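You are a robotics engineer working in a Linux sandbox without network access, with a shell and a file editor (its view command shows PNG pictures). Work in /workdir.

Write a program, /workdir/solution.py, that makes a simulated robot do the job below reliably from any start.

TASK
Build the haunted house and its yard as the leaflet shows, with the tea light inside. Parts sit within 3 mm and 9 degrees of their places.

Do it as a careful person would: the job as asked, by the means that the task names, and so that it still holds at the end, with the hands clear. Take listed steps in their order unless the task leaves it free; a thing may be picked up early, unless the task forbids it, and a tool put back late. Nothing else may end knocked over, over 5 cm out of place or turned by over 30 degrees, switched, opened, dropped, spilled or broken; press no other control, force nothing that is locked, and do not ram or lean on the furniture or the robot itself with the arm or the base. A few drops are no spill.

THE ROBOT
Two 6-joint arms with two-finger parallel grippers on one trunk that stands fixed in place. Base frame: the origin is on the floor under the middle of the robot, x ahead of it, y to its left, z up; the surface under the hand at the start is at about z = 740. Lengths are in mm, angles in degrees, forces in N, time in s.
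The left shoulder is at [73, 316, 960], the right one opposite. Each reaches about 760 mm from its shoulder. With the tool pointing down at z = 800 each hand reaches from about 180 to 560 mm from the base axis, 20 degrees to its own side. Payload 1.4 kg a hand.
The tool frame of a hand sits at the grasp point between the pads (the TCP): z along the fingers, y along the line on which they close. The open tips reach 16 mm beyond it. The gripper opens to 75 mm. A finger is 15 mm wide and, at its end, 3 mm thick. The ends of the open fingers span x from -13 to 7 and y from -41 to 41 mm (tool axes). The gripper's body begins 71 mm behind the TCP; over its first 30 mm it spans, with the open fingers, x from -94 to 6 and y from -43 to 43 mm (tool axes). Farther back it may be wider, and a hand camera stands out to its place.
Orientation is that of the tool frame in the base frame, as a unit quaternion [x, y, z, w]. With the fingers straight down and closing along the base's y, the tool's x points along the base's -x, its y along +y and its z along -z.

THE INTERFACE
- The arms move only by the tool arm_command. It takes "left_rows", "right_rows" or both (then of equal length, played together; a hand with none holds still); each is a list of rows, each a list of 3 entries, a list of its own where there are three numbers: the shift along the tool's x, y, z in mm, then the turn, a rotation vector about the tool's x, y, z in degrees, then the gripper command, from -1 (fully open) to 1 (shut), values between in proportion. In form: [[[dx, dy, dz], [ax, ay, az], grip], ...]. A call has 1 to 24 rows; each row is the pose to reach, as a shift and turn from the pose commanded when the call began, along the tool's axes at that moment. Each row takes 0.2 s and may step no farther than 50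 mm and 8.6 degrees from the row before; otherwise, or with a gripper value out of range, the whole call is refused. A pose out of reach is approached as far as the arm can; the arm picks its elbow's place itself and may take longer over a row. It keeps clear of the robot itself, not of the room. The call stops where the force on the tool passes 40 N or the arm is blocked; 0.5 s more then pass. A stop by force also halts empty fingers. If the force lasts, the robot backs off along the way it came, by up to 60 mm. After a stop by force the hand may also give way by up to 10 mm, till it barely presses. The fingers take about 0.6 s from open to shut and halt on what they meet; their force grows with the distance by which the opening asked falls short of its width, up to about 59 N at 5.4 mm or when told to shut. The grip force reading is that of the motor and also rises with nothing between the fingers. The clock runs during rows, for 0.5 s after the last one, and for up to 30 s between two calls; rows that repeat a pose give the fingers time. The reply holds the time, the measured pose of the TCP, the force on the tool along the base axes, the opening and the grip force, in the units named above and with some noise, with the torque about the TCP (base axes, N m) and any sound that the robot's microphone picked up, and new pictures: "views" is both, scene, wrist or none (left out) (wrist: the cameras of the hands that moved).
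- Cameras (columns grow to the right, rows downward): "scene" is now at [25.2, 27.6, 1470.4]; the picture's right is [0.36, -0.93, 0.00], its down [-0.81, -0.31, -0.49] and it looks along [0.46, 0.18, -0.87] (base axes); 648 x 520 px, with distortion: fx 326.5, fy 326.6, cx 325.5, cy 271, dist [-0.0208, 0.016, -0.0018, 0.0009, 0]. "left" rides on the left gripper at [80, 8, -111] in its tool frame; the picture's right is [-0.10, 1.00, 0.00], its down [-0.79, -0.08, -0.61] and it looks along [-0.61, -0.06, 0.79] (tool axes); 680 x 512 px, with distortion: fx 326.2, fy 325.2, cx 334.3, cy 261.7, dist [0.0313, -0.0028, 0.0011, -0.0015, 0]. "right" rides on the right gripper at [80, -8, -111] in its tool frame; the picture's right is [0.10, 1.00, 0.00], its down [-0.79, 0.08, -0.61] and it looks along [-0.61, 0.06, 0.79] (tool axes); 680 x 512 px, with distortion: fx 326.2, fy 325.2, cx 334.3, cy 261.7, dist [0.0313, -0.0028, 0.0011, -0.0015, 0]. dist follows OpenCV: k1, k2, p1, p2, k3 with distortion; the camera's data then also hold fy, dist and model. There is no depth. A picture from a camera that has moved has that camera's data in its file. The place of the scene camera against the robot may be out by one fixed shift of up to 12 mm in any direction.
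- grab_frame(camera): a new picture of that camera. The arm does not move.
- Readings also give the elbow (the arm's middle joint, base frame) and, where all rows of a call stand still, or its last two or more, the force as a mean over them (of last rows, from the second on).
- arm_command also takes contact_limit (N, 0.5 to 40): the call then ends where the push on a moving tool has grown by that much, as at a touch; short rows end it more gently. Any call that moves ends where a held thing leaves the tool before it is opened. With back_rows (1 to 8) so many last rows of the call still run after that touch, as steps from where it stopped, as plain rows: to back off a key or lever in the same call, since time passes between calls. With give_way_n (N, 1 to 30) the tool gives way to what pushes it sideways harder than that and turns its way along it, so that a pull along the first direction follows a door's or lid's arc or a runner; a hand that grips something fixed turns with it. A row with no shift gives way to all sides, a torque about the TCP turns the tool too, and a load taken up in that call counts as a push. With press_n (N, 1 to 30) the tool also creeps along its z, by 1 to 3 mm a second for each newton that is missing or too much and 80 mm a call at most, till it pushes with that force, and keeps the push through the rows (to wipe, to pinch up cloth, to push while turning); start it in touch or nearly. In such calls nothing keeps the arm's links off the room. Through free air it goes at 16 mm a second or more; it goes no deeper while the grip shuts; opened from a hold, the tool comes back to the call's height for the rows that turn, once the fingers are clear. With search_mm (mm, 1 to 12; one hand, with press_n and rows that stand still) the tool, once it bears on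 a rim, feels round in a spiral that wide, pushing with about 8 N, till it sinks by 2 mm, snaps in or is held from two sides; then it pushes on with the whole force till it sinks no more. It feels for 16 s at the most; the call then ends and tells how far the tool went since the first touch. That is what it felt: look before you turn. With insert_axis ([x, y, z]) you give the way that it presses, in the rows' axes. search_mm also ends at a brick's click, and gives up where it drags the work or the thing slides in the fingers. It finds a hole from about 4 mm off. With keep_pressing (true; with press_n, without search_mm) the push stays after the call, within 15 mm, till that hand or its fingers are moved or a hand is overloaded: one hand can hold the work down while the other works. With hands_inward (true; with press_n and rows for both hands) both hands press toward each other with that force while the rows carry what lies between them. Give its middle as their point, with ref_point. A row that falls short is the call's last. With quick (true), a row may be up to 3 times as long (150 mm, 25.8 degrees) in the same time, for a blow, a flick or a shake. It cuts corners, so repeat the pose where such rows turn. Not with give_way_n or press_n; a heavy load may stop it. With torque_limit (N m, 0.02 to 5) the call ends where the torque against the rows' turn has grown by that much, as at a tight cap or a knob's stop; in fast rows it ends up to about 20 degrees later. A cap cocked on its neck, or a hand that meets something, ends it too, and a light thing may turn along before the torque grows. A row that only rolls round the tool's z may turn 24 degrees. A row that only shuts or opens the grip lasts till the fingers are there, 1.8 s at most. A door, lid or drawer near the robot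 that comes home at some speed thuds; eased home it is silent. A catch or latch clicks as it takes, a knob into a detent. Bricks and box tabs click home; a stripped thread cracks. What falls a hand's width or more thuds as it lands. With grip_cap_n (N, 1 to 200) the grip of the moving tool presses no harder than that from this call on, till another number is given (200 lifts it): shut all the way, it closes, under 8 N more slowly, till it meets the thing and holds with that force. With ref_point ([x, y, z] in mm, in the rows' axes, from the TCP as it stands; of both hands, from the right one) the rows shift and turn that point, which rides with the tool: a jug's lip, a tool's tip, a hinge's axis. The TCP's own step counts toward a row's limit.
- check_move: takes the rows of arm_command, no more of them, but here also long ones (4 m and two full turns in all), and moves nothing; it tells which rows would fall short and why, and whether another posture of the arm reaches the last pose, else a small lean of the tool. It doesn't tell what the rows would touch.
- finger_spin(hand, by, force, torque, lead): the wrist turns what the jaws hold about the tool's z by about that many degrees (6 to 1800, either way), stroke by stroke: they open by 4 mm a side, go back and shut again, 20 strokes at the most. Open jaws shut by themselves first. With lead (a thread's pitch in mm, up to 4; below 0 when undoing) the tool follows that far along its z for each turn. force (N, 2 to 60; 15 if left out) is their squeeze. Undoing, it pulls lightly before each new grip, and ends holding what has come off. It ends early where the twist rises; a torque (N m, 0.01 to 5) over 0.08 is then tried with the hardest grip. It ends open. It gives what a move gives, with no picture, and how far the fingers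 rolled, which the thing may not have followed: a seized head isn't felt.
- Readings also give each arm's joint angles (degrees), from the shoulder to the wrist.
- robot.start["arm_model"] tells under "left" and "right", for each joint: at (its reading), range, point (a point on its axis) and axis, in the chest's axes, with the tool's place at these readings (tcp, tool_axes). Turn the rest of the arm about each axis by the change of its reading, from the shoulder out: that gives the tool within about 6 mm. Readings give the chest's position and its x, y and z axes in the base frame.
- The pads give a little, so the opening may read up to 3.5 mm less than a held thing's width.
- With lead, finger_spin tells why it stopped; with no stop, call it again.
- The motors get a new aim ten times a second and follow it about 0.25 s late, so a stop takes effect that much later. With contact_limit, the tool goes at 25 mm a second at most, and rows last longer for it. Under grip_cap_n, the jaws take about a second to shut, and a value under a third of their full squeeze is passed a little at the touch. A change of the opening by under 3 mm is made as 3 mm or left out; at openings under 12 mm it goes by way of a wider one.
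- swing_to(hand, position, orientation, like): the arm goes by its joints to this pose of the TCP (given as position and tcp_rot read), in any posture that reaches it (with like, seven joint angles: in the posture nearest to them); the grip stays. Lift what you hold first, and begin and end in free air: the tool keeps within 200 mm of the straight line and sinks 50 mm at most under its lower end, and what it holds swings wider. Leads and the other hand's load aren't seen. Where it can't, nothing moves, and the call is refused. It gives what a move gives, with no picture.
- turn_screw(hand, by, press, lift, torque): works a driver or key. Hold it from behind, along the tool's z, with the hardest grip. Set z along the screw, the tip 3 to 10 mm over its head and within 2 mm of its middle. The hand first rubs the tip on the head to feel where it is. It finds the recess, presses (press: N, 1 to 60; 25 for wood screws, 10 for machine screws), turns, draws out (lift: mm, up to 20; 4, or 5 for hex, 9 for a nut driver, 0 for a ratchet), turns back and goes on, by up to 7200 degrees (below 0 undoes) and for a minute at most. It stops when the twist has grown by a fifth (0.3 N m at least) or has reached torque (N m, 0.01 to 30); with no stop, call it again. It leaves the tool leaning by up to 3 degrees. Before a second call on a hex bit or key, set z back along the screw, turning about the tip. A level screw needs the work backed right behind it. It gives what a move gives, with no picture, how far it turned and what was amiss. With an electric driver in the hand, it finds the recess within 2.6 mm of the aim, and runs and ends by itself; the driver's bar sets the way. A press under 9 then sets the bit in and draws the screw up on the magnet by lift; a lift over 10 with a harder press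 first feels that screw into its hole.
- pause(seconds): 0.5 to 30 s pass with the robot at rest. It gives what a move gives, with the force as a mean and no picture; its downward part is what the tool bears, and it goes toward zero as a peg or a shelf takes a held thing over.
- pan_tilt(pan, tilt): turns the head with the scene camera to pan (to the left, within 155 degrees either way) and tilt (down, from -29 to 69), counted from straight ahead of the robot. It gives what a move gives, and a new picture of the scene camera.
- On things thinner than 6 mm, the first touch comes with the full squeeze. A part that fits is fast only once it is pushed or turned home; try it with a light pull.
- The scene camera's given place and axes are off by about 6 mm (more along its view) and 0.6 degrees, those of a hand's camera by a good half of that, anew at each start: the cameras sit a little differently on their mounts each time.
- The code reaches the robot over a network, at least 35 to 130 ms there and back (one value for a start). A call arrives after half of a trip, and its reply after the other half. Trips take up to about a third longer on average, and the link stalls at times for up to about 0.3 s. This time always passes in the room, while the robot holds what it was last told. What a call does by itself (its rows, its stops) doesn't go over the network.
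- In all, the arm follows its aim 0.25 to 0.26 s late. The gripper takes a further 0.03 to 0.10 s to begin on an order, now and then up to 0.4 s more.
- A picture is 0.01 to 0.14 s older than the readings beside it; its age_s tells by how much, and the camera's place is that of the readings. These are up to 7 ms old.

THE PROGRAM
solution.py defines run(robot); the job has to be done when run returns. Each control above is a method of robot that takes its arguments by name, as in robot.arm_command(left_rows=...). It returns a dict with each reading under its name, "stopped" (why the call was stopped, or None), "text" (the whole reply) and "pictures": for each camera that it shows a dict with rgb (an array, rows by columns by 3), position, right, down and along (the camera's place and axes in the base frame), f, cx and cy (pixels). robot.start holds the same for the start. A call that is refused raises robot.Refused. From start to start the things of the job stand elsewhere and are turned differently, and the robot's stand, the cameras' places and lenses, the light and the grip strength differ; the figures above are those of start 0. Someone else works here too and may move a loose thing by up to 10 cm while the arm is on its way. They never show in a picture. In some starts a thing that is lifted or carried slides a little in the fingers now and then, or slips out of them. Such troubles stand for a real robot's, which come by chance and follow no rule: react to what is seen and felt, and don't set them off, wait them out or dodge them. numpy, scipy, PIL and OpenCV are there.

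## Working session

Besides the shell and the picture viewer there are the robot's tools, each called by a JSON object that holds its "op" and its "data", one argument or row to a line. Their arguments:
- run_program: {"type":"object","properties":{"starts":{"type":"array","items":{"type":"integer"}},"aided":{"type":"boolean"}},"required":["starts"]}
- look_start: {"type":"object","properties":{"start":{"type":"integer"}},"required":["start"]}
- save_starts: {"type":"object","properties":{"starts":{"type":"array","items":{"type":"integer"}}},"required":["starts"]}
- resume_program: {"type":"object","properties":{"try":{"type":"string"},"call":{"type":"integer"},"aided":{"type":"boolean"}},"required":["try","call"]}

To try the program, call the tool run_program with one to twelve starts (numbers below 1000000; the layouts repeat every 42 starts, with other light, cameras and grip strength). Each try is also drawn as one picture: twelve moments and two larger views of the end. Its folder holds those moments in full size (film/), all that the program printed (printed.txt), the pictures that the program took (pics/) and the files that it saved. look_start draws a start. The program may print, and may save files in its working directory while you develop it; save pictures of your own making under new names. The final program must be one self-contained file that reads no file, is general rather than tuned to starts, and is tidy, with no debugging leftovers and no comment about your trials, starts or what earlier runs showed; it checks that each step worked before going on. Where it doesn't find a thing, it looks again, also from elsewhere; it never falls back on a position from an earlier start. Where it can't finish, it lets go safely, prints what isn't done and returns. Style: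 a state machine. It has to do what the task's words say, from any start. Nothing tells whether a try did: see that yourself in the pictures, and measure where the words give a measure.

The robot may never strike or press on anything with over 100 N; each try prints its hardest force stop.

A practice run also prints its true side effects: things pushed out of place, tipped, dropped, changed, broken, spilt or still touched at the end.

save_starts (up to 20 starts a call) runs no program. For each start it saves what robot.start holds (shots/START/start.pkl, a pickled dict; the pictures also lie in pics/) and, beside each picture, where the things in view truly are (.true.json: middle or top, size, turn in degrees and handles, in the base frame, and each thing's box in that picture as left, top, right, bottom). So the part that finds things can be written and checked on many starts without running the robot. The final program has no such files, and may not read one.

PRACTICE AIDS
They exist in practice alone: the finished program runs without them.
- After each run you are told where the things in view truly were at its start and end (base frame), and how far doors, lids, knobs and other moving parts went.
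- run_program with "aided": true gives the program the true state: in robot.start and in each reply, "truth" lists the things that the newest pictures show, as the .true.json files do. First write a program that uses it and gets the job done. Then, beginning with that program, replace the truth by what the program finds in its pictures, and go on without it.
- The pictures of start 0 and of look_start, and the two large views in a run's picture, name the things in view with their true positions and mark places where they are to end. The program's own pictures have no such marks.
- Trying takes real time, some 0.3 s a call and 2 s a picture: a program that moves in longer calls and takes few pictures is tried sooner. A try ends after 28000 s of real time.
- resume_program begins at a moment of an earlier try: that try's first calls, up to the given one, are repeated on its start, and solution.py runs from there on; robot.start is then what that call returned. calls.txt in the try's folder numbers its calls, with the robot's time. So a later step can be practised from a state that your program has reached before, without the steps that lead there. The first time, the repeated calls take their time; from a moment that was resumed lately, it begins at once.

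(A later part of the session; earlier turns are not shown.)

{"op": "run_program", "data": {
  "starts": [312,327,318,299,305,308,316,297,319,325,296,322]
}}

```text
start 312: the program ran to its end; ended at 1198 s after 640 calls; force stops 0; side effects: none; picture: runs/026_start312/film.png
truly, at the start (base frame, mm): yard base middle [465.0, 15.0, 746.0], turned 10.0 degrees; side wall middle [430.0, 353.0, 783.0], turned -90.0 degrees; side wall middle [430.0, 217.0, 783.0], turned -90.0 degrees; window gable middle [590.0, 217.0, 805.0], turned -90.0 degrees; door gable middle [590.0, 353.0, 805.0], turned -90.0 degrees; chimney ridge middle [365.0, 339.0, 775.0], turned -90.0 degrees; bat cutout middle [365.0, 205.0, 765.0], turned -90.0 degrees; forked tree middle [505.0, 345.0, 800.0], turned -90.0 degrees; tall tree middle [505.0, 225.0, 805.0], turned -90.0 degrees; gravestone cutout middle [521.0, -161.0, 768.0], turned -89.0 degrees; gravestone cutout middle [523.0, -296.0, 768.0], turned -89.0 degrees; ghost cutout middle [522.0, -231.0, 777.0], turned -89.0 degrees; yard pumpkin middle [524.0, -364.0, 770.0], turned -89.0 degrees; picket fence middle [592.0, -205.0, 767.0], turned -89.0 degrees; picket fence middle [594.0, -325.0, 767.0], turned -89.0 degrees; roof board middle [422.0, -193.0, 763.0], turned -89.0 degrees
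truly, at the end (base frame, mm): yard base middle [412.0, 16.0, 746.0], turned 10.0 degrees; side wall middle [328.0, 43.0, 783.0], turned 100.0 degrees; side wall middle [411.0, 58.0, 783.0], turned 100.0 degrees; window gable middle [362.0, 92.0, 806.0], turned 10.0 degrees; door gable middle [377.0, 9.0, 806.0], turned 10.0 degrees; chimney ridge middle [371.0, 41.0, 875.0], turned 100.0 degrees; bat cutout middle [381.0, -10.0, 880.0], turned 10.0 degrees; forked tree middle [475.0, 83.0, 800.0], turned 10.0 degrees; tall tree middle [474.0, 83.0, 813.0], turned 100.0 degrees; gravestone cutout middle [462.0, 6.0, 768.0], turned -169.0 degrees; gravestone cutout middle [505.0, 14.0, 768.0], turned 10.0 degrees; ghost cutout middle [337.0, -51.0, 777.0], turned 10.0 degrees; yard pumpkin middle [444.0, -38.0, 770.0], turned 10.0 degrees; picket fence middle [360.0, -91.0, 768.0], turned 10.0 degrees; picket fence middle [498.0, -67.0, 768.0], turned 10.0 degrees; roof board middle [409.0, 58.0, 848.0], turned 10.0 degrees
198 pick: the tea light has moved
1198 The haunted house and its yard are built.

start 327: the program ran to its end; ended at 1198 s after 680 calls; force stops 0; side effects: none; picture: runs/026_start327/film.png
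truly, at the start (base frame, mm): yard base middle [488.0, 5.0, 746.0], turned -91.0 degrees; side wall middle [428.0, 352.0, 783.0], turned -88.0 degrees; side wall middle [433.0, 216.0, 783.0], turned -88.0 degrees; window gable middle [593.0, 223.0, 805.0], turned -88.0 degrees; door gable middle [588.0, 359.0, 805.0], turned -88.0 degrees; chimney ridge middle [364.0, 336.0, 775.0], turned -88.0 degrees; bat cutout middle [369.0, 202.0, 765.0], turned -88.0 degrees; forked tree middle [503.0, 347.0, 800.0], turned -88.0 degrees; tall tree middle [508.0, 227.0, 805.0], turned -88.0 degrees; gravestone cutout middle [524.0, -168.0, 768.0], turned -90.0 degrees; gravestone cutout middle [523.0, -303.0, 768.0], turned -90.0 degrees; ghost cutout middle [524.0, -238.0, 777.0], turned -90.0 degrees; yard pumpkin middle [523.0, -371.0, 770.0], turned -90.0 degrees; picket fence middle [594.0, -213.0, 767.0], turned -90.0 degrees; picket fence middle [593.0, -333.0, 767.0], turned -90.0 degrees; roof board middle [401.0, -176.0, 763.0], turned -96.0 degrees
truly, at the end (base frame, mm): yard base middle [487.0, 3.0, 746.0], turned -91.0 degrees; side wall middle [530.0, 79.0, 783.0], turned -1.0 degrees; side wall middle [528.0, -5.0, 783.0], turned -1.0 degrees; window gable middle [571.0, 36.0, 806.0], turned -91.0 degrees; door gable middle [487.0, 38.0, 806.0], turned 89.0 degrees; chimney ridge middle [520.0, 38.0, 875.0], turned -2.0 degrees; bat cutout middle [467.0, 39.0, 880.0], turned -91.0 degrees; forked tree middle [540.0, -72.0, 800.0], turned -91.0 degrees; tall tree middle [540.0, -72.0, 813.0], turned -1.0 degrees; gravestone cutout middle [467.0, -45.0, 768.0], turned -91.0 degrees; gravestone cutout middle [466.0, -88.0, 768.0], turned -91.0 degrees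; ghost cutout middle [437.0, 89.0, 777.0], turned -91.0 degrees; yard pumpkin middle [428.0, -18.0, 770.0], turned -91.0 degrees; picket fence middle [392.0, 75.0, 768.0], turned -91.0 degrees; picket fence middle [389.0, -65.0, 768.0], turned 89.0 degrees; roof board middle [528.0, -3.0, 848.0], turned -91.0 degrees
1198 Not done: window gable

start 318: the program ran to its end; ended at 1131 s after 606 calls; force stops 0; side effects: none; picture: runs/026_start318/film.png
truly, at the start (base frame, mm): yard base middle [443.0, 115.0, 746.0], turned 178.0 degrees; side wall middle [381.0, 453.0, 783.0], turned -88.0 degrees; side wall middle [386.0, 317.0, 783.0], turned -88.0 degrees; window gable middle [546.0, 323.0, 805.0], turned -88.0 degrees; door gable middle [541.0, 459.0, 805.0], turned -88.0 degrees; chimney ridge middle [316.0, 437.0, 775.0], turned -88.0 degrees; bat cutout middle [321.0, 302.0, 765.0], turned -88.0 degrees; forked tree middle [456.0, 448.0, 800.0], turned -88.0 degrees; tall tree middle [461.0, 328.0, 805.0], turned -88.0 degrees; gravestone cutout middle [470.0, -67.0, 768.0], turned -88.0 degrees; gravestone cutout middle [476.0, -202.0, 768.0], turned -88.0 degrees; ghost cutout middle [473.0, -137.0, 777.0], turned -88.0 degrees; yard pumpkin middle [479.0, -270.0, 770.0], turned -88.0 degrees; picket fence middle [542.0, -109.0, 767.0], turned -88.0 degrees; picket fence middle [547.0, -229.0, 767.0], turned -88.0 degrees; roof board middle [362.0, -68.0, 763.0], turned -110.0 degrees
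truly, at the end (base frame, mm): yard base middle [416.0, 111.0, 746.0], turned -173.0 degrees; side wall middle [497.0, 78.0, 783.0], turned -83.0 degrees; side wall middle [414.0, 68.0, 783.0], turned -83.0 degrees; window gable middle [460.0, 31.0, 806.0], turned -173.0 degrees; door gable middle [451.0, 115.0, 806.0], turned -173.0 degrees; chimney ridge middle [454.0, 82.0, 875.0], turned -83.0 degrees; bat cutout middle [448.0, 134.0, 880.0], turned -175.0 degrees; forked tree middle [348.0, 48.0, 800.0], turned -173.0 degrees; tall tree middle [349.0, 48.0, 813.0], turned -83.0 degrees; gravestone cutout middle [366.0, 123.0, 768.0], turned -173.0 degrees; gravestone cutout middle [323.0, 118.0, 768.0], turned -174.0 degrees; ghost cutout middle [494.0, 172.0, 777.0], turned -173.0 degrees; yard pumpkin middle [387.0, 166.0, 770.0], turned -174.0 degrees; picket fence middle [475.0, 214.0, 768.0], turned 7.0 degrees; picket fence middle [336.0, 198.0, 768.0], turned -173.0 degrees; roof board middle [415.0, 69.0, 848.0], turned -173.0 degrees
1131 The haunted house and its yard are built.

start 299: the program ran to its end; ended at 1264 s after 711 calls; force stops 0; side effects: none; picture: runs/026_start299/film.png
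truly, at the start (base frame, mm): yard base middle [450.0, 129.0, 746.0], turned -177.0 degrees; side wall middle [439.0, 464.0, 783.0], turned -88.0 degrees; side wall middle [443.0, 328.0, 783.0], turned -88.0 degrees; window gable middle [603.0, 333.0, 805.0], turned -88.0 degrees; door gable middle [599.0, 469.0, 805.0], turned -88.0 degrees; chimney ridge middle [374.0, 449.0, 775.0], turned -88.0 degrees; bat cutout middle [378.0, 314.0, 765.0], turned -88.0 degrees; forked tree middle [514.0, 459.0, 800.0], turned -88.0 degrees; tall tree middle [518.0, 339.0, 805.0], turned -88.0 degrees; gravestone cutout middle [526.0, -62.0, 768.0], turned -99.0 degrees; gravestone cutout middle [505.0, -195.0, 768.0], turned -99.0 degrees; ghost cutout middle [515.0, -131.0, 777.0], turned -99.0 degrees; yard pumpkin middle [494.0, -263.0, 770.0], turned -99.0 degrees; picket fence middle [588.0, -117.0, 767.0], turned -99.0 degrees; picket fence middle [569.0, -236.0, 767.0], turned -99.0 degrees; roof board middle [422.0, -76.0, 763.0], turned -99.0 degrees
truly, at the end (base frame, mm): yard base middle [396.0, 109.0, 746.0], turned -177.0 degrees; side wall middle [475.0, 71.0, 783.0], turned -87.0 degrees; side wall middle [391.0, 67.0, 783.0], turned -87.0 degrees; window gable middle [435.0, 27.0, 806.0], turned -177.0 degrees; door gable middle [431.0, 111.0, 806.0], turned -177.0 degrees; chimney ridge middle [433.0, 78.0, 875.0], turned -87.0 degrees; bat cutout middle [430.0, 131.0, 880.0], turned -177.0 degrees; forked tree middle [325.0, 51.0, 800.0], turned -177.0 degrees; tall tree middle [325.0, 51.0, 813.0], turned -87.0 degrees; gravestone cutout middle [347.0, 125.0, 768.0], turned -177.0 degrees; gravestone cutout middle [303.0, 123.0, 768.0], turned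 -177.0 degrees; ghost cutout middle [479.0, 165.0, 777.0], turned -177.0 degrees; yard pumpkin middle [371.0, 166.0, 770.0], turned -177.0 degrees; picket fence middle [462.0, 208.0, 768.0], turned -177.0 degrees; picket fence middle [322.0, 202.0, 768.0], turned -177.0 degrees; roof board middle [393.0, 67.0, 848.0], turned -177.0 degrees
1264 The haunted house and its yard are built.

start 305: the program ran to its end; ended at 1314 s after 764 calls; force stops 0; side effects: none; picture: runs/026_start305/film.png
truly, at the start (base frame, mm): yard base middle [500.0, 45.0, 746.0], turned 10.0 degrees; side wall middle [430.0, 403.0, 783.0], turned -90.0 degrees; side wall middle [430.0, 267.0, 783.0], turned -90.0 degrees; window gable middle [590.0, 267.0, 805.0], turned -90.0 degrees; door gable middle [590.0, 403.0, 805.0], turned -90.0 degrees; chimney ridge middle [365.0, 389.0, 775.0], turned -90.0 degrees; bat cutout middle [365.0, 255.0, 765.0], turned -90.0 degrees; forked tree middle [505.0, 395.0, 800.0], turned -90.0 degrees; tall tree middle [505.0, 275.0, 805.0], turned -90.0 degrees; gravestone cutout middle [499.0, -127.0, 768.0], turned -90.0 degrees; gravestone cutout middle [499.0, -262.0, 768.0], turned -90.0 degrees; ghost cutout middle [499.0, -197.0, 777.0], turned -90.0 degrees; yard pumpkin middle [498.0, -330.0, 770.0], turned -90.0 degrees; picket fence middle [569.0, -173.0, 767.0], turned -90.0 degrees; picket fence middle [568.0, -293.0, 767.0], turned -90.0 degrees; roof board middle [396.0, -122.0, 763.0], turned 61.0 degrees
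truly, at the end (base frame, mm): yard base middle [393.0, 44.0, 746.0], turned 19.0 degrees; side wall middle [307.0, 58.0, 783.0], turned 110.0 degrees; side wall middle [386.0, 86.0, 783.0], turned 110.0 degrees; window gable middle [332.0, 112.0, 806.0], turned 20.0 degrees; door gable middle [361.0, 33.0, 806.0], turned 19.0 degrees; chimney ridge middle [350.0, 63.0, 875.0], turned 110.0 degrees; bat cutout middle [367.0, 14.0, 880.0], turned 20.0 degrees; forked tree middle [445.0, 120.0, 800.0], turned 19.0 degrees; tall tree middle [445.0, 120.0, 813.0], turned 110.0 degrees; gravestone cutout middle [445.0, 43.0, 768.0], turned 19.0 degrees; gravestone cutout middle [486.0, 58.0, 768.0], turned 20.0 degrees; ghost cutout middle [330.0, -33.0, 777.0], turned 19.0 degrees; yard pumpkin middle [433.0, -3.0, 770.0], turned 19.0 degrees; picket fence middle [359.0, -70.0, 768.0], turned 19.0 degrees; picket fence middle [491.0, -23.0, 768.0], turned 19.0 degrees; roof board middle [385.0, 85.0, 848.0], turned 20.0 degrees
561 fit: the right roof board does not go in
1314 The haunted house and its yard are built.

start 308: the program ran to its end; ended at 1673 s after 1144 calls; force stops 0; side effects: none; picture: runs/026_start308/film.png
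truly, at the start (base frame, mm): yard base middle [586.0, -40.0, 746.0], turned -89.0 degrees; side wall middle [485.0, 299.0, 783.0], turned -88.0 degrees; side wall middle [489.0, 163.0, 783.0], turned -88.0 degrees; window gable middle [649.0, 168.0, 805.0], turned -88.0 degrees; door gable middle [645.0, 304.0, 805.0], turned -88.0 degrees; chimney ridge middle [420.0, 284.0, 775.0], turned -88.0 degrees; bat cutout middle [424.0, 149.0, 765.0], turned -88.0 degrees; forked tree middle [560.0, 294.0, 800.0], turned -88.0 degrees; tall tree middle [564.0, 174.0, 805.0], turned -88.0 degrees; gravestone cutout middle [547.0, -211.0, 768.0], turned -91.0 degrees; gravestone cutout middle [545.0, -346.0, 768.0], turned -91.0 degrees; ghost cutout middle [546.0, -281.0, 777.0], turned -91.0 degrees; yard pumpkin middle [544.0, -414.0, 770.0], turned -91.0 degrees; picket fence middle [616.0, -257.0, 767.0], turned -91.0 degrees; picket fence middle [615.0, -377.0, 767.0], turned -91.0 degrees; roof board middle [405.0, -195.0, 763.0], turned 154.0 degrees
truly, at the end (base frame, mm): yard base middle [472.0, -39.0, 746.0], turned -79.0 degrees; side wall middle [391.0, -126.0, 783.0], turned -79.0 degrees; side wall middle [514.0, -37.0, 783.0], turned 11.0 degrees; window gable middle [612.0, 214.0, 805.0], turned -76.0 degrees; door gable middle [575.0, 345.0, 806.0], turned -76.0 degrees; chimney ridge middle [363.0, 277.0, 775.0], turned -76.0 degrees; bat cutout middle [397.0, 147.0, 765.0], turned -76.0 degrees; forked tree middle [540.0, -100.0, 800.0], turned -79.0 degrees; tall tree middle [540.0, -100.0, 813.0], turned 11.0 degrees; gravestone cutout middle [463.0, -89.0, 768.0], turned -79.0 degrees; gravestone cutout middle [472.0, -133.0, 768.0],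 turned -79.0 degrees; ghost cutout middle [404.0, 35.0, 777.0], turned -79.0 degrees; yard pumpkin middle [419.0, -71.0, 770.0], turned -79.0 degrees; picket fence middle [578.0, -256.0, 767.0], turned -91.0 degrees; picket fence middle [576.0, -376.0, 767.0], turned -91.0 degrees; roof board middle [410.0, -251.0, 763.0], turned -91.0 degrees
365 fit: the left wall does not go in
434 fit: the left wall does not go in
543 fit: the left wall does not go in
608 fit: the left wall does not go in
755 fit: the left wall does not go in
856 fit: the left wall does not go in
1002 fit: the left wall does not go in
1097 fit: the left wall does not go in
1548 pick: the left roof board is not where it was
1673 Not done: left wall, window gable, ridge, bat, left roof board, right roof board, door gable, left fence, right fence

start 316: the program ran to its end; ended at 1144 s after 621 calls; force stops 0; side effects: none; picture: runs/026_start316/film.png
truly, at the start (base frame, mm): yard base middle [535.0, 162.0, 746.0], turned -92.0 degrees; side wall middle [442.0, 499.0, 783.0], turned -91.0 degrees; side wall middle [440.0, 363.0, 783.0], turned -91.0 degrees; window gable middle [600.0, 360.0, 805.0], turned -91.0 degrees; door gable middle [602.0, 496.0, 805.0], turned -91.0 degrees; chimney ridge middle [377.0, 486.0, 775.0], turned -91.0 degrees; bat cutout middle [375.0, 352.0, 765.0], turned -91.0 degrees; forked tree middle [517.0, 490.0, 800.0], turned -91.0 degrees; tall tree middle [515.0, 370.0, 805.0], turned -91.0 degrees; gravestone cutout middle [513.0, -6.0, 768.0], turned -88.0 degrees; gravestone cutout middle [517.0, -141.0, 768.0], turned -88.0 degrees; ghost cutout middle [515.0, -76.0, 777.0], turned -88.0 degrees; yard pumpkin middle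 [519.0, -208.0, 770.0], turned -88.0 degrees; picket fence middle [584.0, -48.0, 767.0], turned -88.0 degrees; picket fence middle [588.0, -168.0, 767.0], turned -88.0 degrees; roof board middle [334.0, -11.0, 762.0], turned 177.0 degrees
truly, at the end (base frame, mm): yard base middle [449.0, 165.0, 746.0], turned -91.0 degrees; side wall middle [492.0, 241.0, 783.0], turned -1.0 degrees; side wall middle [491.0, 157.0, 783.0], turned -1.0 degrees; window gable middle [534.0, 198.0, 806.0], turned -91.0 degrees; door gable middle [450.0, 200.0, 806.0], turned -91.0 degrees; chimney ridge middle [482.0, 199.0, 875.0], turned -1.0 degrees; bat cutout middle [430.0, 200.0, 880.0], turned -91.0 degrees; forked tree middle [503.0, 90.0, 800.0], turned -91.0 degrees; tall tree middle [503.0, 90.0, 813.0], turned -1.0 degrees; gravestone cutout middle [430.0, 117.0, 768.0], turned -91.0 degrees; gravestone cutout middle [429.0, 73.0, 768.0], turned -91.0 degrees; ghost cutout middle [399.0, 251.0, 777.0], turned -91.0 degrees; yard pumpkin middle [391.0, 144.0, 770.0], turned -91.0 degrees; picket fence middle [354.0, 237.0, 768.0], turned -91.0 degrees; picket fence middle [352.0, 96.0, 768.0], turned -91.0 degrees; roof board middle [491.0, 159.0, 848.0], turned -91.0 degrees
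83 calibrate: the left roof board is not where it was
1144 The haunted house and its yard are built.

start 297: the program ran to its end; ended at 1320 s after 734 calls; force stops 0; side effects: hh light on the floor; picture: runs/026_start297/film.png
truly, at the start (base frame, mm): yard base middle [503.0, 67.0, 746.0], turned -86.0 degrees; side wall middle [435.0, 413.0, 783.0], turned -88.0 degrees; side wall middle [439.0, 277.0, 783.0], turned -88.0 degrees; window gable middle [599.0, 282.0, 805.0], turned -88.0 degrees; door gable middle [595.0, 418.0, 805.0], turned -88.0 degrees; chimney ridge middle [371.0, 398.0, 775.0], turned -88.0 degrees; bat cutout middle [374.0, 264.0, 765.0], turned -88.0 degrees; forked tree middle [511.0, 407.0, 800.0], turned -88.0 degrees; tall tree middle [514.0, 287.0, 805.0], turned -88.0 degrees; gravestone cutout middle [515.0, -104.0, 768.0], turned -86.0 degrees; gravestone cutout middle [523.0, -239.0, 768.0], turned -86.0 degrees; ghost cutout middle [519.0, -174.0, 777.0], turned -86.0 degrees; yard pumpkin middle [528.0, -307.0, 770.0], turned -86.0 degrees; picket fence middle [587.0, -144.0, 767.0], turned -86.0 degrees; picket fence middle [595.0, -264.0, 767.0], turned -86.0 degrees; roof board middle [417.0, -140.0, 763.0], turned -86.0 degrees
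truly, at the end (base frame, mm): yard base middle [502.0, 67.0, 746.0], turned -86.0 degrees; side wall middle [538.0, 147.0, 783.0], turned 4.0 degrees; side wall middle [544.0, 63.0, 783.0], turned 4.0 degrees; window gable middle [583.0, 108.0, 806.0], turned -86.0 degrees; door gable middle [499.0, 102.0, 806.0], turned 94.0 degrees; chimney ridge middle [532.0, 105.0, 875.0], turned 4.0 degrees; bat cutout middle [480.0, 101.0, 880.0], turned -87.0 degrees; forked tree middle [562.0, -2.0, 800.0], turned -86.0 degrees; tall tree middle [562.0, -2.0, 813.0], turned 4.0 degrees; gravestone cutout middle [487.0, 18.0, 768.0], turned -86.0 degrees; gravestone cutout middle [491.0, -26.0, 768.0], turned -86.0 degrees; ghost cutout middle [444.0, 148.0, 777.0], turned -86.0 degrees; yard pumpkin middle [446.0, 41.0, 770.0], turned -86.0 degrees; picket fence middle [401.0, 130.0, 768.0], turned -86.0 degrees; picket fence middle [411.0, -9.0, 768.0], turned -86.0 degrees; roof board middle [544.0, 65.0, 848.0], turned -86.0 degrees
173 pick: the tea light is not where it was
193 calibrate: the tea light is not where it was
210 calibrate: the tea light is not where it was
231 calibrate: the tea light is not where it was
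245 calibrate: the tea light is not where it was
266 calibrate: the tea light is not where it was
282 calibrate: the tea light is not where it was
295 calibrate: the tea light is not where it was
/workdir/dev/core.py:1069: RuntimeWarning: invalid value encountered in divide
  scores.append((found * weights).sum(1) / weights.sum(1))
1320 Not done: tea light

start 319: the program ran to its end; ended at 1055 s after 582 calls; force stops 0; side effects: none; picture: runs/026_start319/film.png
truly, at the start (base frame, mm): yard base middle [383.0, -49.0, 746.0], turned -5.0 degrees; side wall middle [331.0, 296.0, 783.0], turned -89.0 degrees; side wall middle [333.0, 160.0, 783.0], turned -89.0 degrees; window gable middle [493.0, 163.0, 805.0], turned -89.0 degrees; door gable middle [491.0, 299.0, 805.0], turned -89.0 degrees; chimney ridge middle [266.0, 281.0, 775.0], turned -89.0 degrees; bat cutout middle [268.0, 147.0, 765.0], turned -89.0 degrees; forked tree middle [406.0, 289.0, 800.0], turned -89.0 degrees; tall tree middle [408.0, 169.0, 805.0], turned -89.0 degrees; gravestone cutout middle [418.0, -215.0, 768.0], turned -92.0 degrees; gravestone cutout middle [412.0, -350.0, 768.0], turned -92.0 degrees; ghost cutout middle [415.0, -285.0, 777.0], turned -92.0 degrees; yard pumpkin middle [410.0, -418.0, 770.0], turned -92.0 degrees; picket fence middle [486.0, -263.0, 767.0], turned -92.0 degrees; picket fence middle [481.0, -383.0, 767.0], turned -92.0 degrees; roof board middle [266.0, -210.0, 763.0], turned -56.0 degrees
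truly, at the end (base frame, mm): yard base middle [355.0, -30.0, 746.0], turned 4.0 degrees; side wall middle [275.0, 6.0, 783.0], turned 94.0 degrees; side wall middle [359.0, 13.0, 783.0], turned 94.0 degrees; window gable middle [314.0, 51.0, 806.0], turned 4.0 degrees; door gable middle [320.0, -33.0, 806.0], turned 4.0 degrees; chimney ridge middle [318.0, 0.0, 875.0], turned 95.0 degrees; bat cutout middle [322.0, -52.0, 880.0], turned 5.0 degrees; forked tree middle [425.0, 31.0, 800.0], turned 5.0 degrees; tall tree middle [425.0, 31.0, 813.0], turned 95.0 degrees; gravestone cutout middle [405.0, -44.0, 768.0], turned 5.0 degrees; gravestone cutout middle [448.0, -41.0, 768.0], turned 5.0 degrees; ghost cutout middle [275.0, -88.0, 777.0], turned 4.0 degrees; yard pumpkin middle [382.0, -86.0, 770.0], turned 4.0 degrees; picket fence middle [293.0, -131.0, 768.0], turned 4.0 degrees; picket fence middle [433.0, -120.0, 768.0], turned 5.0 degrees; roof board middle [357.0, 13.0, 848.0], turned 4.0 degrees
432 pick: the left roof board is not where it was
1055 The haunted house and its yard are built.

start 325: the program ran to its end; ended at 1184 s after 687 calls; force stops 0; side effects: none; picture: runs/026_start325/film.png
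truly, at the start (base frame, mm): yard base middle [539.0, -42.0, 746.0], turned 4.0 degrees; side wall middle [404.0, 310.0, 783.0], turned -88.0 degrees; side wall middle [410.0, 174.0, 783.0], turned -88.0 degrees; window gable middle [569.0, 181.0, 805.0], turned -88.0 degrees; door gable middle [564.0, 317.0, 805.0], turned -88.0 degrees; chimney ridge middle [339.0, 293.0, 775.0], turned -88.0 degrees; bat cutout middle [345.0, 159.0, 765.0], turned -88.0 degrees; forked tree middle [479.0, 305.0, 800.0], turned -88.0 degrees; tall tree middle [484.0, 185.0, 805.0], turned -88.0 degrees; gravestone cutout middle [515.0, -210.0, 768.0], turned -90.0 degrees; gravestone cutout middle [515.0, -345.0, 768.0], turned -90.0 degrees; ghost cutout middle [515.0, -280.0, 777.0], turned -90.0 degrees; yard pumpkin middle [515.0, -413.0, 770.0], turned -90.0 degrees; picket fence middle [585.0, -255.0, 767.0], turned -90.0 degrees; picket fence middle [585.0, -375.0, 767.0], turned -90.0 degrees; roof board middle [421.0, -200.0, 763.0], turned -50.0 degrees
truly, at the end (base frame, mm): yard base middle [452.0, -42.0, 746.0], turned 13.0 degrees; side wall middle [367.0, -18.0, 783.0], turned 103.0 degrees; side wall middle [449.0, 1.0, 783.0], turned 103.0 degrees; window gable middle [399.0, 32.0, 806.0], turned 13.0 degrees; door gable middle [418.0, -50.0, 806.0], turned 13.0 degrees; chimney ridge middle [410.0, -18.0, 875.0], turned 103.0 degrees; bat cutout middle [422.0, -69.0, 880.0], turned 13.0 degrees; forked tree middle [511.0, 28.0, 800.0], turned 13.0 degrees; tall tree middle [511.0, 28.0, 813.0], turned -77.0 degrees; gravestone cutout middle [503.0, -48.0, 768.0], turned 13.0 degrees; gravestone cutout middle [545.0, -38.0, 768.0], turned 13.0 degrees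; ghost cutout middle [380.0, -111.0, 777.0], turned -167.0 degrees; yard pumpkin middle [486.0, -93.0, 770.0], turned 13.0 degrees; picket fence middle [405.0, -151.0, 768.0], turned 13.0 degrees; picket fence middle [541.0, -119.0, 768.0], turned 13.0 degrees; roof board middle [448.0, 1.0, 848.0], turned 13.0 degrees
478 pick: the left roof board is not where it was
1184 The haunted house and its yard are built.

start 296: the program ran to its end; ended at 1026 s after 620 calls; force stops 0; side effects: none; picture: runs/026_start296/film.png
truly, at the start (base frame, mm): yard base middle [486.0, 149.0, 746.0], turned -90.0 degrees; side wall middle [375.0, 499.0, 783.0], turned -91.0 degrees; side wall middle [373.0, 363.0, 783.0], turned -91.0 degrees; window gable middle [533.0, 361.0, 805.0], turned -91.0 degrees; door gable middle [535.0, 497.0, 805.0], turned -91.0 degrees; chimney ridge middle [310.0, 487.0, 775.0], turned -91.0 degrees; bat cutout middle [308.0, 352.0, 765.0], turned -91.0 degrees; forked tree middle [450.0, 490.0, 800.0], turned -91.0 degrees; tall tree middle [448.0, 370.0, 805.0], turned -91.0 degrees; gravestone cutout middle [439.0, -18.0, 768.0], turned -87.0 degrees; gravestone cutout middle [446.0, -153.0, 768.0], turned -87.0 degrees; ghost cutout middle [443.0, -88.0, 777.0], turned -87.0 degrees; yard pumpkin middle [450.0, -221.0, 770.0], turned -87.0 degrees; picket fence middle [511.0, -59.0, 767.0], turned -87.0 degrees; picket fence middle [518.0, -179.0, 767.0], turned -87.0 degrees; roof board middle [341.0, -53.0, 763.0], turned -87.0 degrees
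truly, at the end (base frame, mm): yard base middle [397.0, 148.0, 746.0], turned -81.0 degrees; side wall middle [426.0, 231.0, 783.0], turned -171.0 degrees; side wall middle [440.0, 148.0, 783.0], turned 9.0 degrees; window gable middle [474.0, 197.0, 806.0], turned -81.0 degrees; door gable middle [391.0, 183.0, 806.0], turned -81.0 degrees; chimney ridge middle [423.0, 188.0, 875.0], turned 9.0 degrees; bat cutout middle [372.0, 180.0, 880.0], turned -81.0 degrees; forked tree middle [464.0, 84.0, 800.0], turned 99.0 degrees; tall tree middle [464.0, 85.0, 813.0], turned 9.0 degrees; gravestone cutout middle [387.0, 98.0, 768.0], turned -80.0 degrees; gravestone cutout middle [394.0, 55.0, 768.0], turned -81.0 degrees; ghost cutout middle [332.0, 224.0, 777.0], turned 99.0 degrees; yard pumpkin middle [344.0, 117.0, 770.0], turned -81.0 degrees; picket fence middle [291.0, 201.0, 768.0], turned -81.0 degrees; picket fence middle [314.0, 63.0, 768.0], turned -81.0 degrees; roof board middle [439.0, 150.0, 848.0], turned -81.0 degrees
1026 The haunted house and its yard are built.

start 322: the program ran to its end; ended at 1133 s after 674 calls; force stops 0; side effects: none; picture: runs/026_start322/film.png
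truly, at the start (base frame, mm): yard base middle [551.0, 16.0, 746.0], turned -96.0 degrees; side wall middle [433.0, 367.0, 783.0], turned -91.0 degrees; side wall middle [432.0, 231.0, 783.0], turned -91.0 degrees; window gable middle [591.0, 230.0, 805.0], turned -91.0 degrees; door gable middle [593.0, 366.0, 805.0], turned -91.0 degrees; chimney ridge middle [368.0, 354.0, 775.0], turned -91.0 degrees; bat cutout middle [366.0, 220.0, 765.0], turned -91.0 degrees; forked tree middle [508.0, 358.0, 800.0], turned -91.0 degrees; tall tree middle [507.0, 238.0, 805.0], turned -91.0 degrees; gravestone cutout middle [514.0, -164.0, 768.0], turned -90.0 degrees; gravestone cutout middle [514.0, -299.0, 768.0], turned -90.0 degrees; ghost cutout middle [514.0, -234.0, 777.0], turned -90.0 degrees; yard pumpkin middle [515.0, -367.0, 770.0], turned -90.0 degrees; picket fence middle [584.0, -209.0, 767.0], turned -90.0 degrees; picket fence middle [584.0, -329.0, 767.0], turned -90.0 degrees; roof board middle [357.0, -172.0, 763.0], turned -80.0 degrees
truly, at the end (base frame, mm): yard base middle [436.0, 40.0, 746.0], turned -94.0 degrees; side wall middle [484.0, 114.0, 783.0], turned -4.0 degrees; side wall middle [478.0, 30.0, 783.0], turned -4.0 degrees; window gable middle [523.0, 69.0, 806.0], turned -94.0 degrees; door gable middle [439.0, 75.0, 806.0], turned 86.0 degrees; chimney ridge middle [471.0, 73.0, 875.0], turned -5.0 degrees; bat cutout middle [419.0, 77.0, 880.0], turned -95.0 degrees; forked tree middle [486.0, -38.0, 800.0], turned -94.0 degrees; tall tree middle [486.0, -38.0, 813.0], turned -4.0 degrees; gravestone cutout middle [415.0, -6.0, 768.0], turned -94.0 degrees; gravestone cutout middle [411.0, -50.0, 768.0], turned -94.0 degrees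; ghost cutout middle [391.0, 129.0, 777.0], turned 85.0 degrees; yard pumpkin middle [377.0, 22.0, 770.0], turned -94.0 degrees; picket fence middle [346.0, 117.0, 768.0], turned -94.0 degrees; picket fence middle [335.0, -22.0, 768.0], turned -94.0 degrees; roof board middle [477.0, 32.0, 848.0], turned -94.0 degrees
1133 The haunted house and its yard are built.
```

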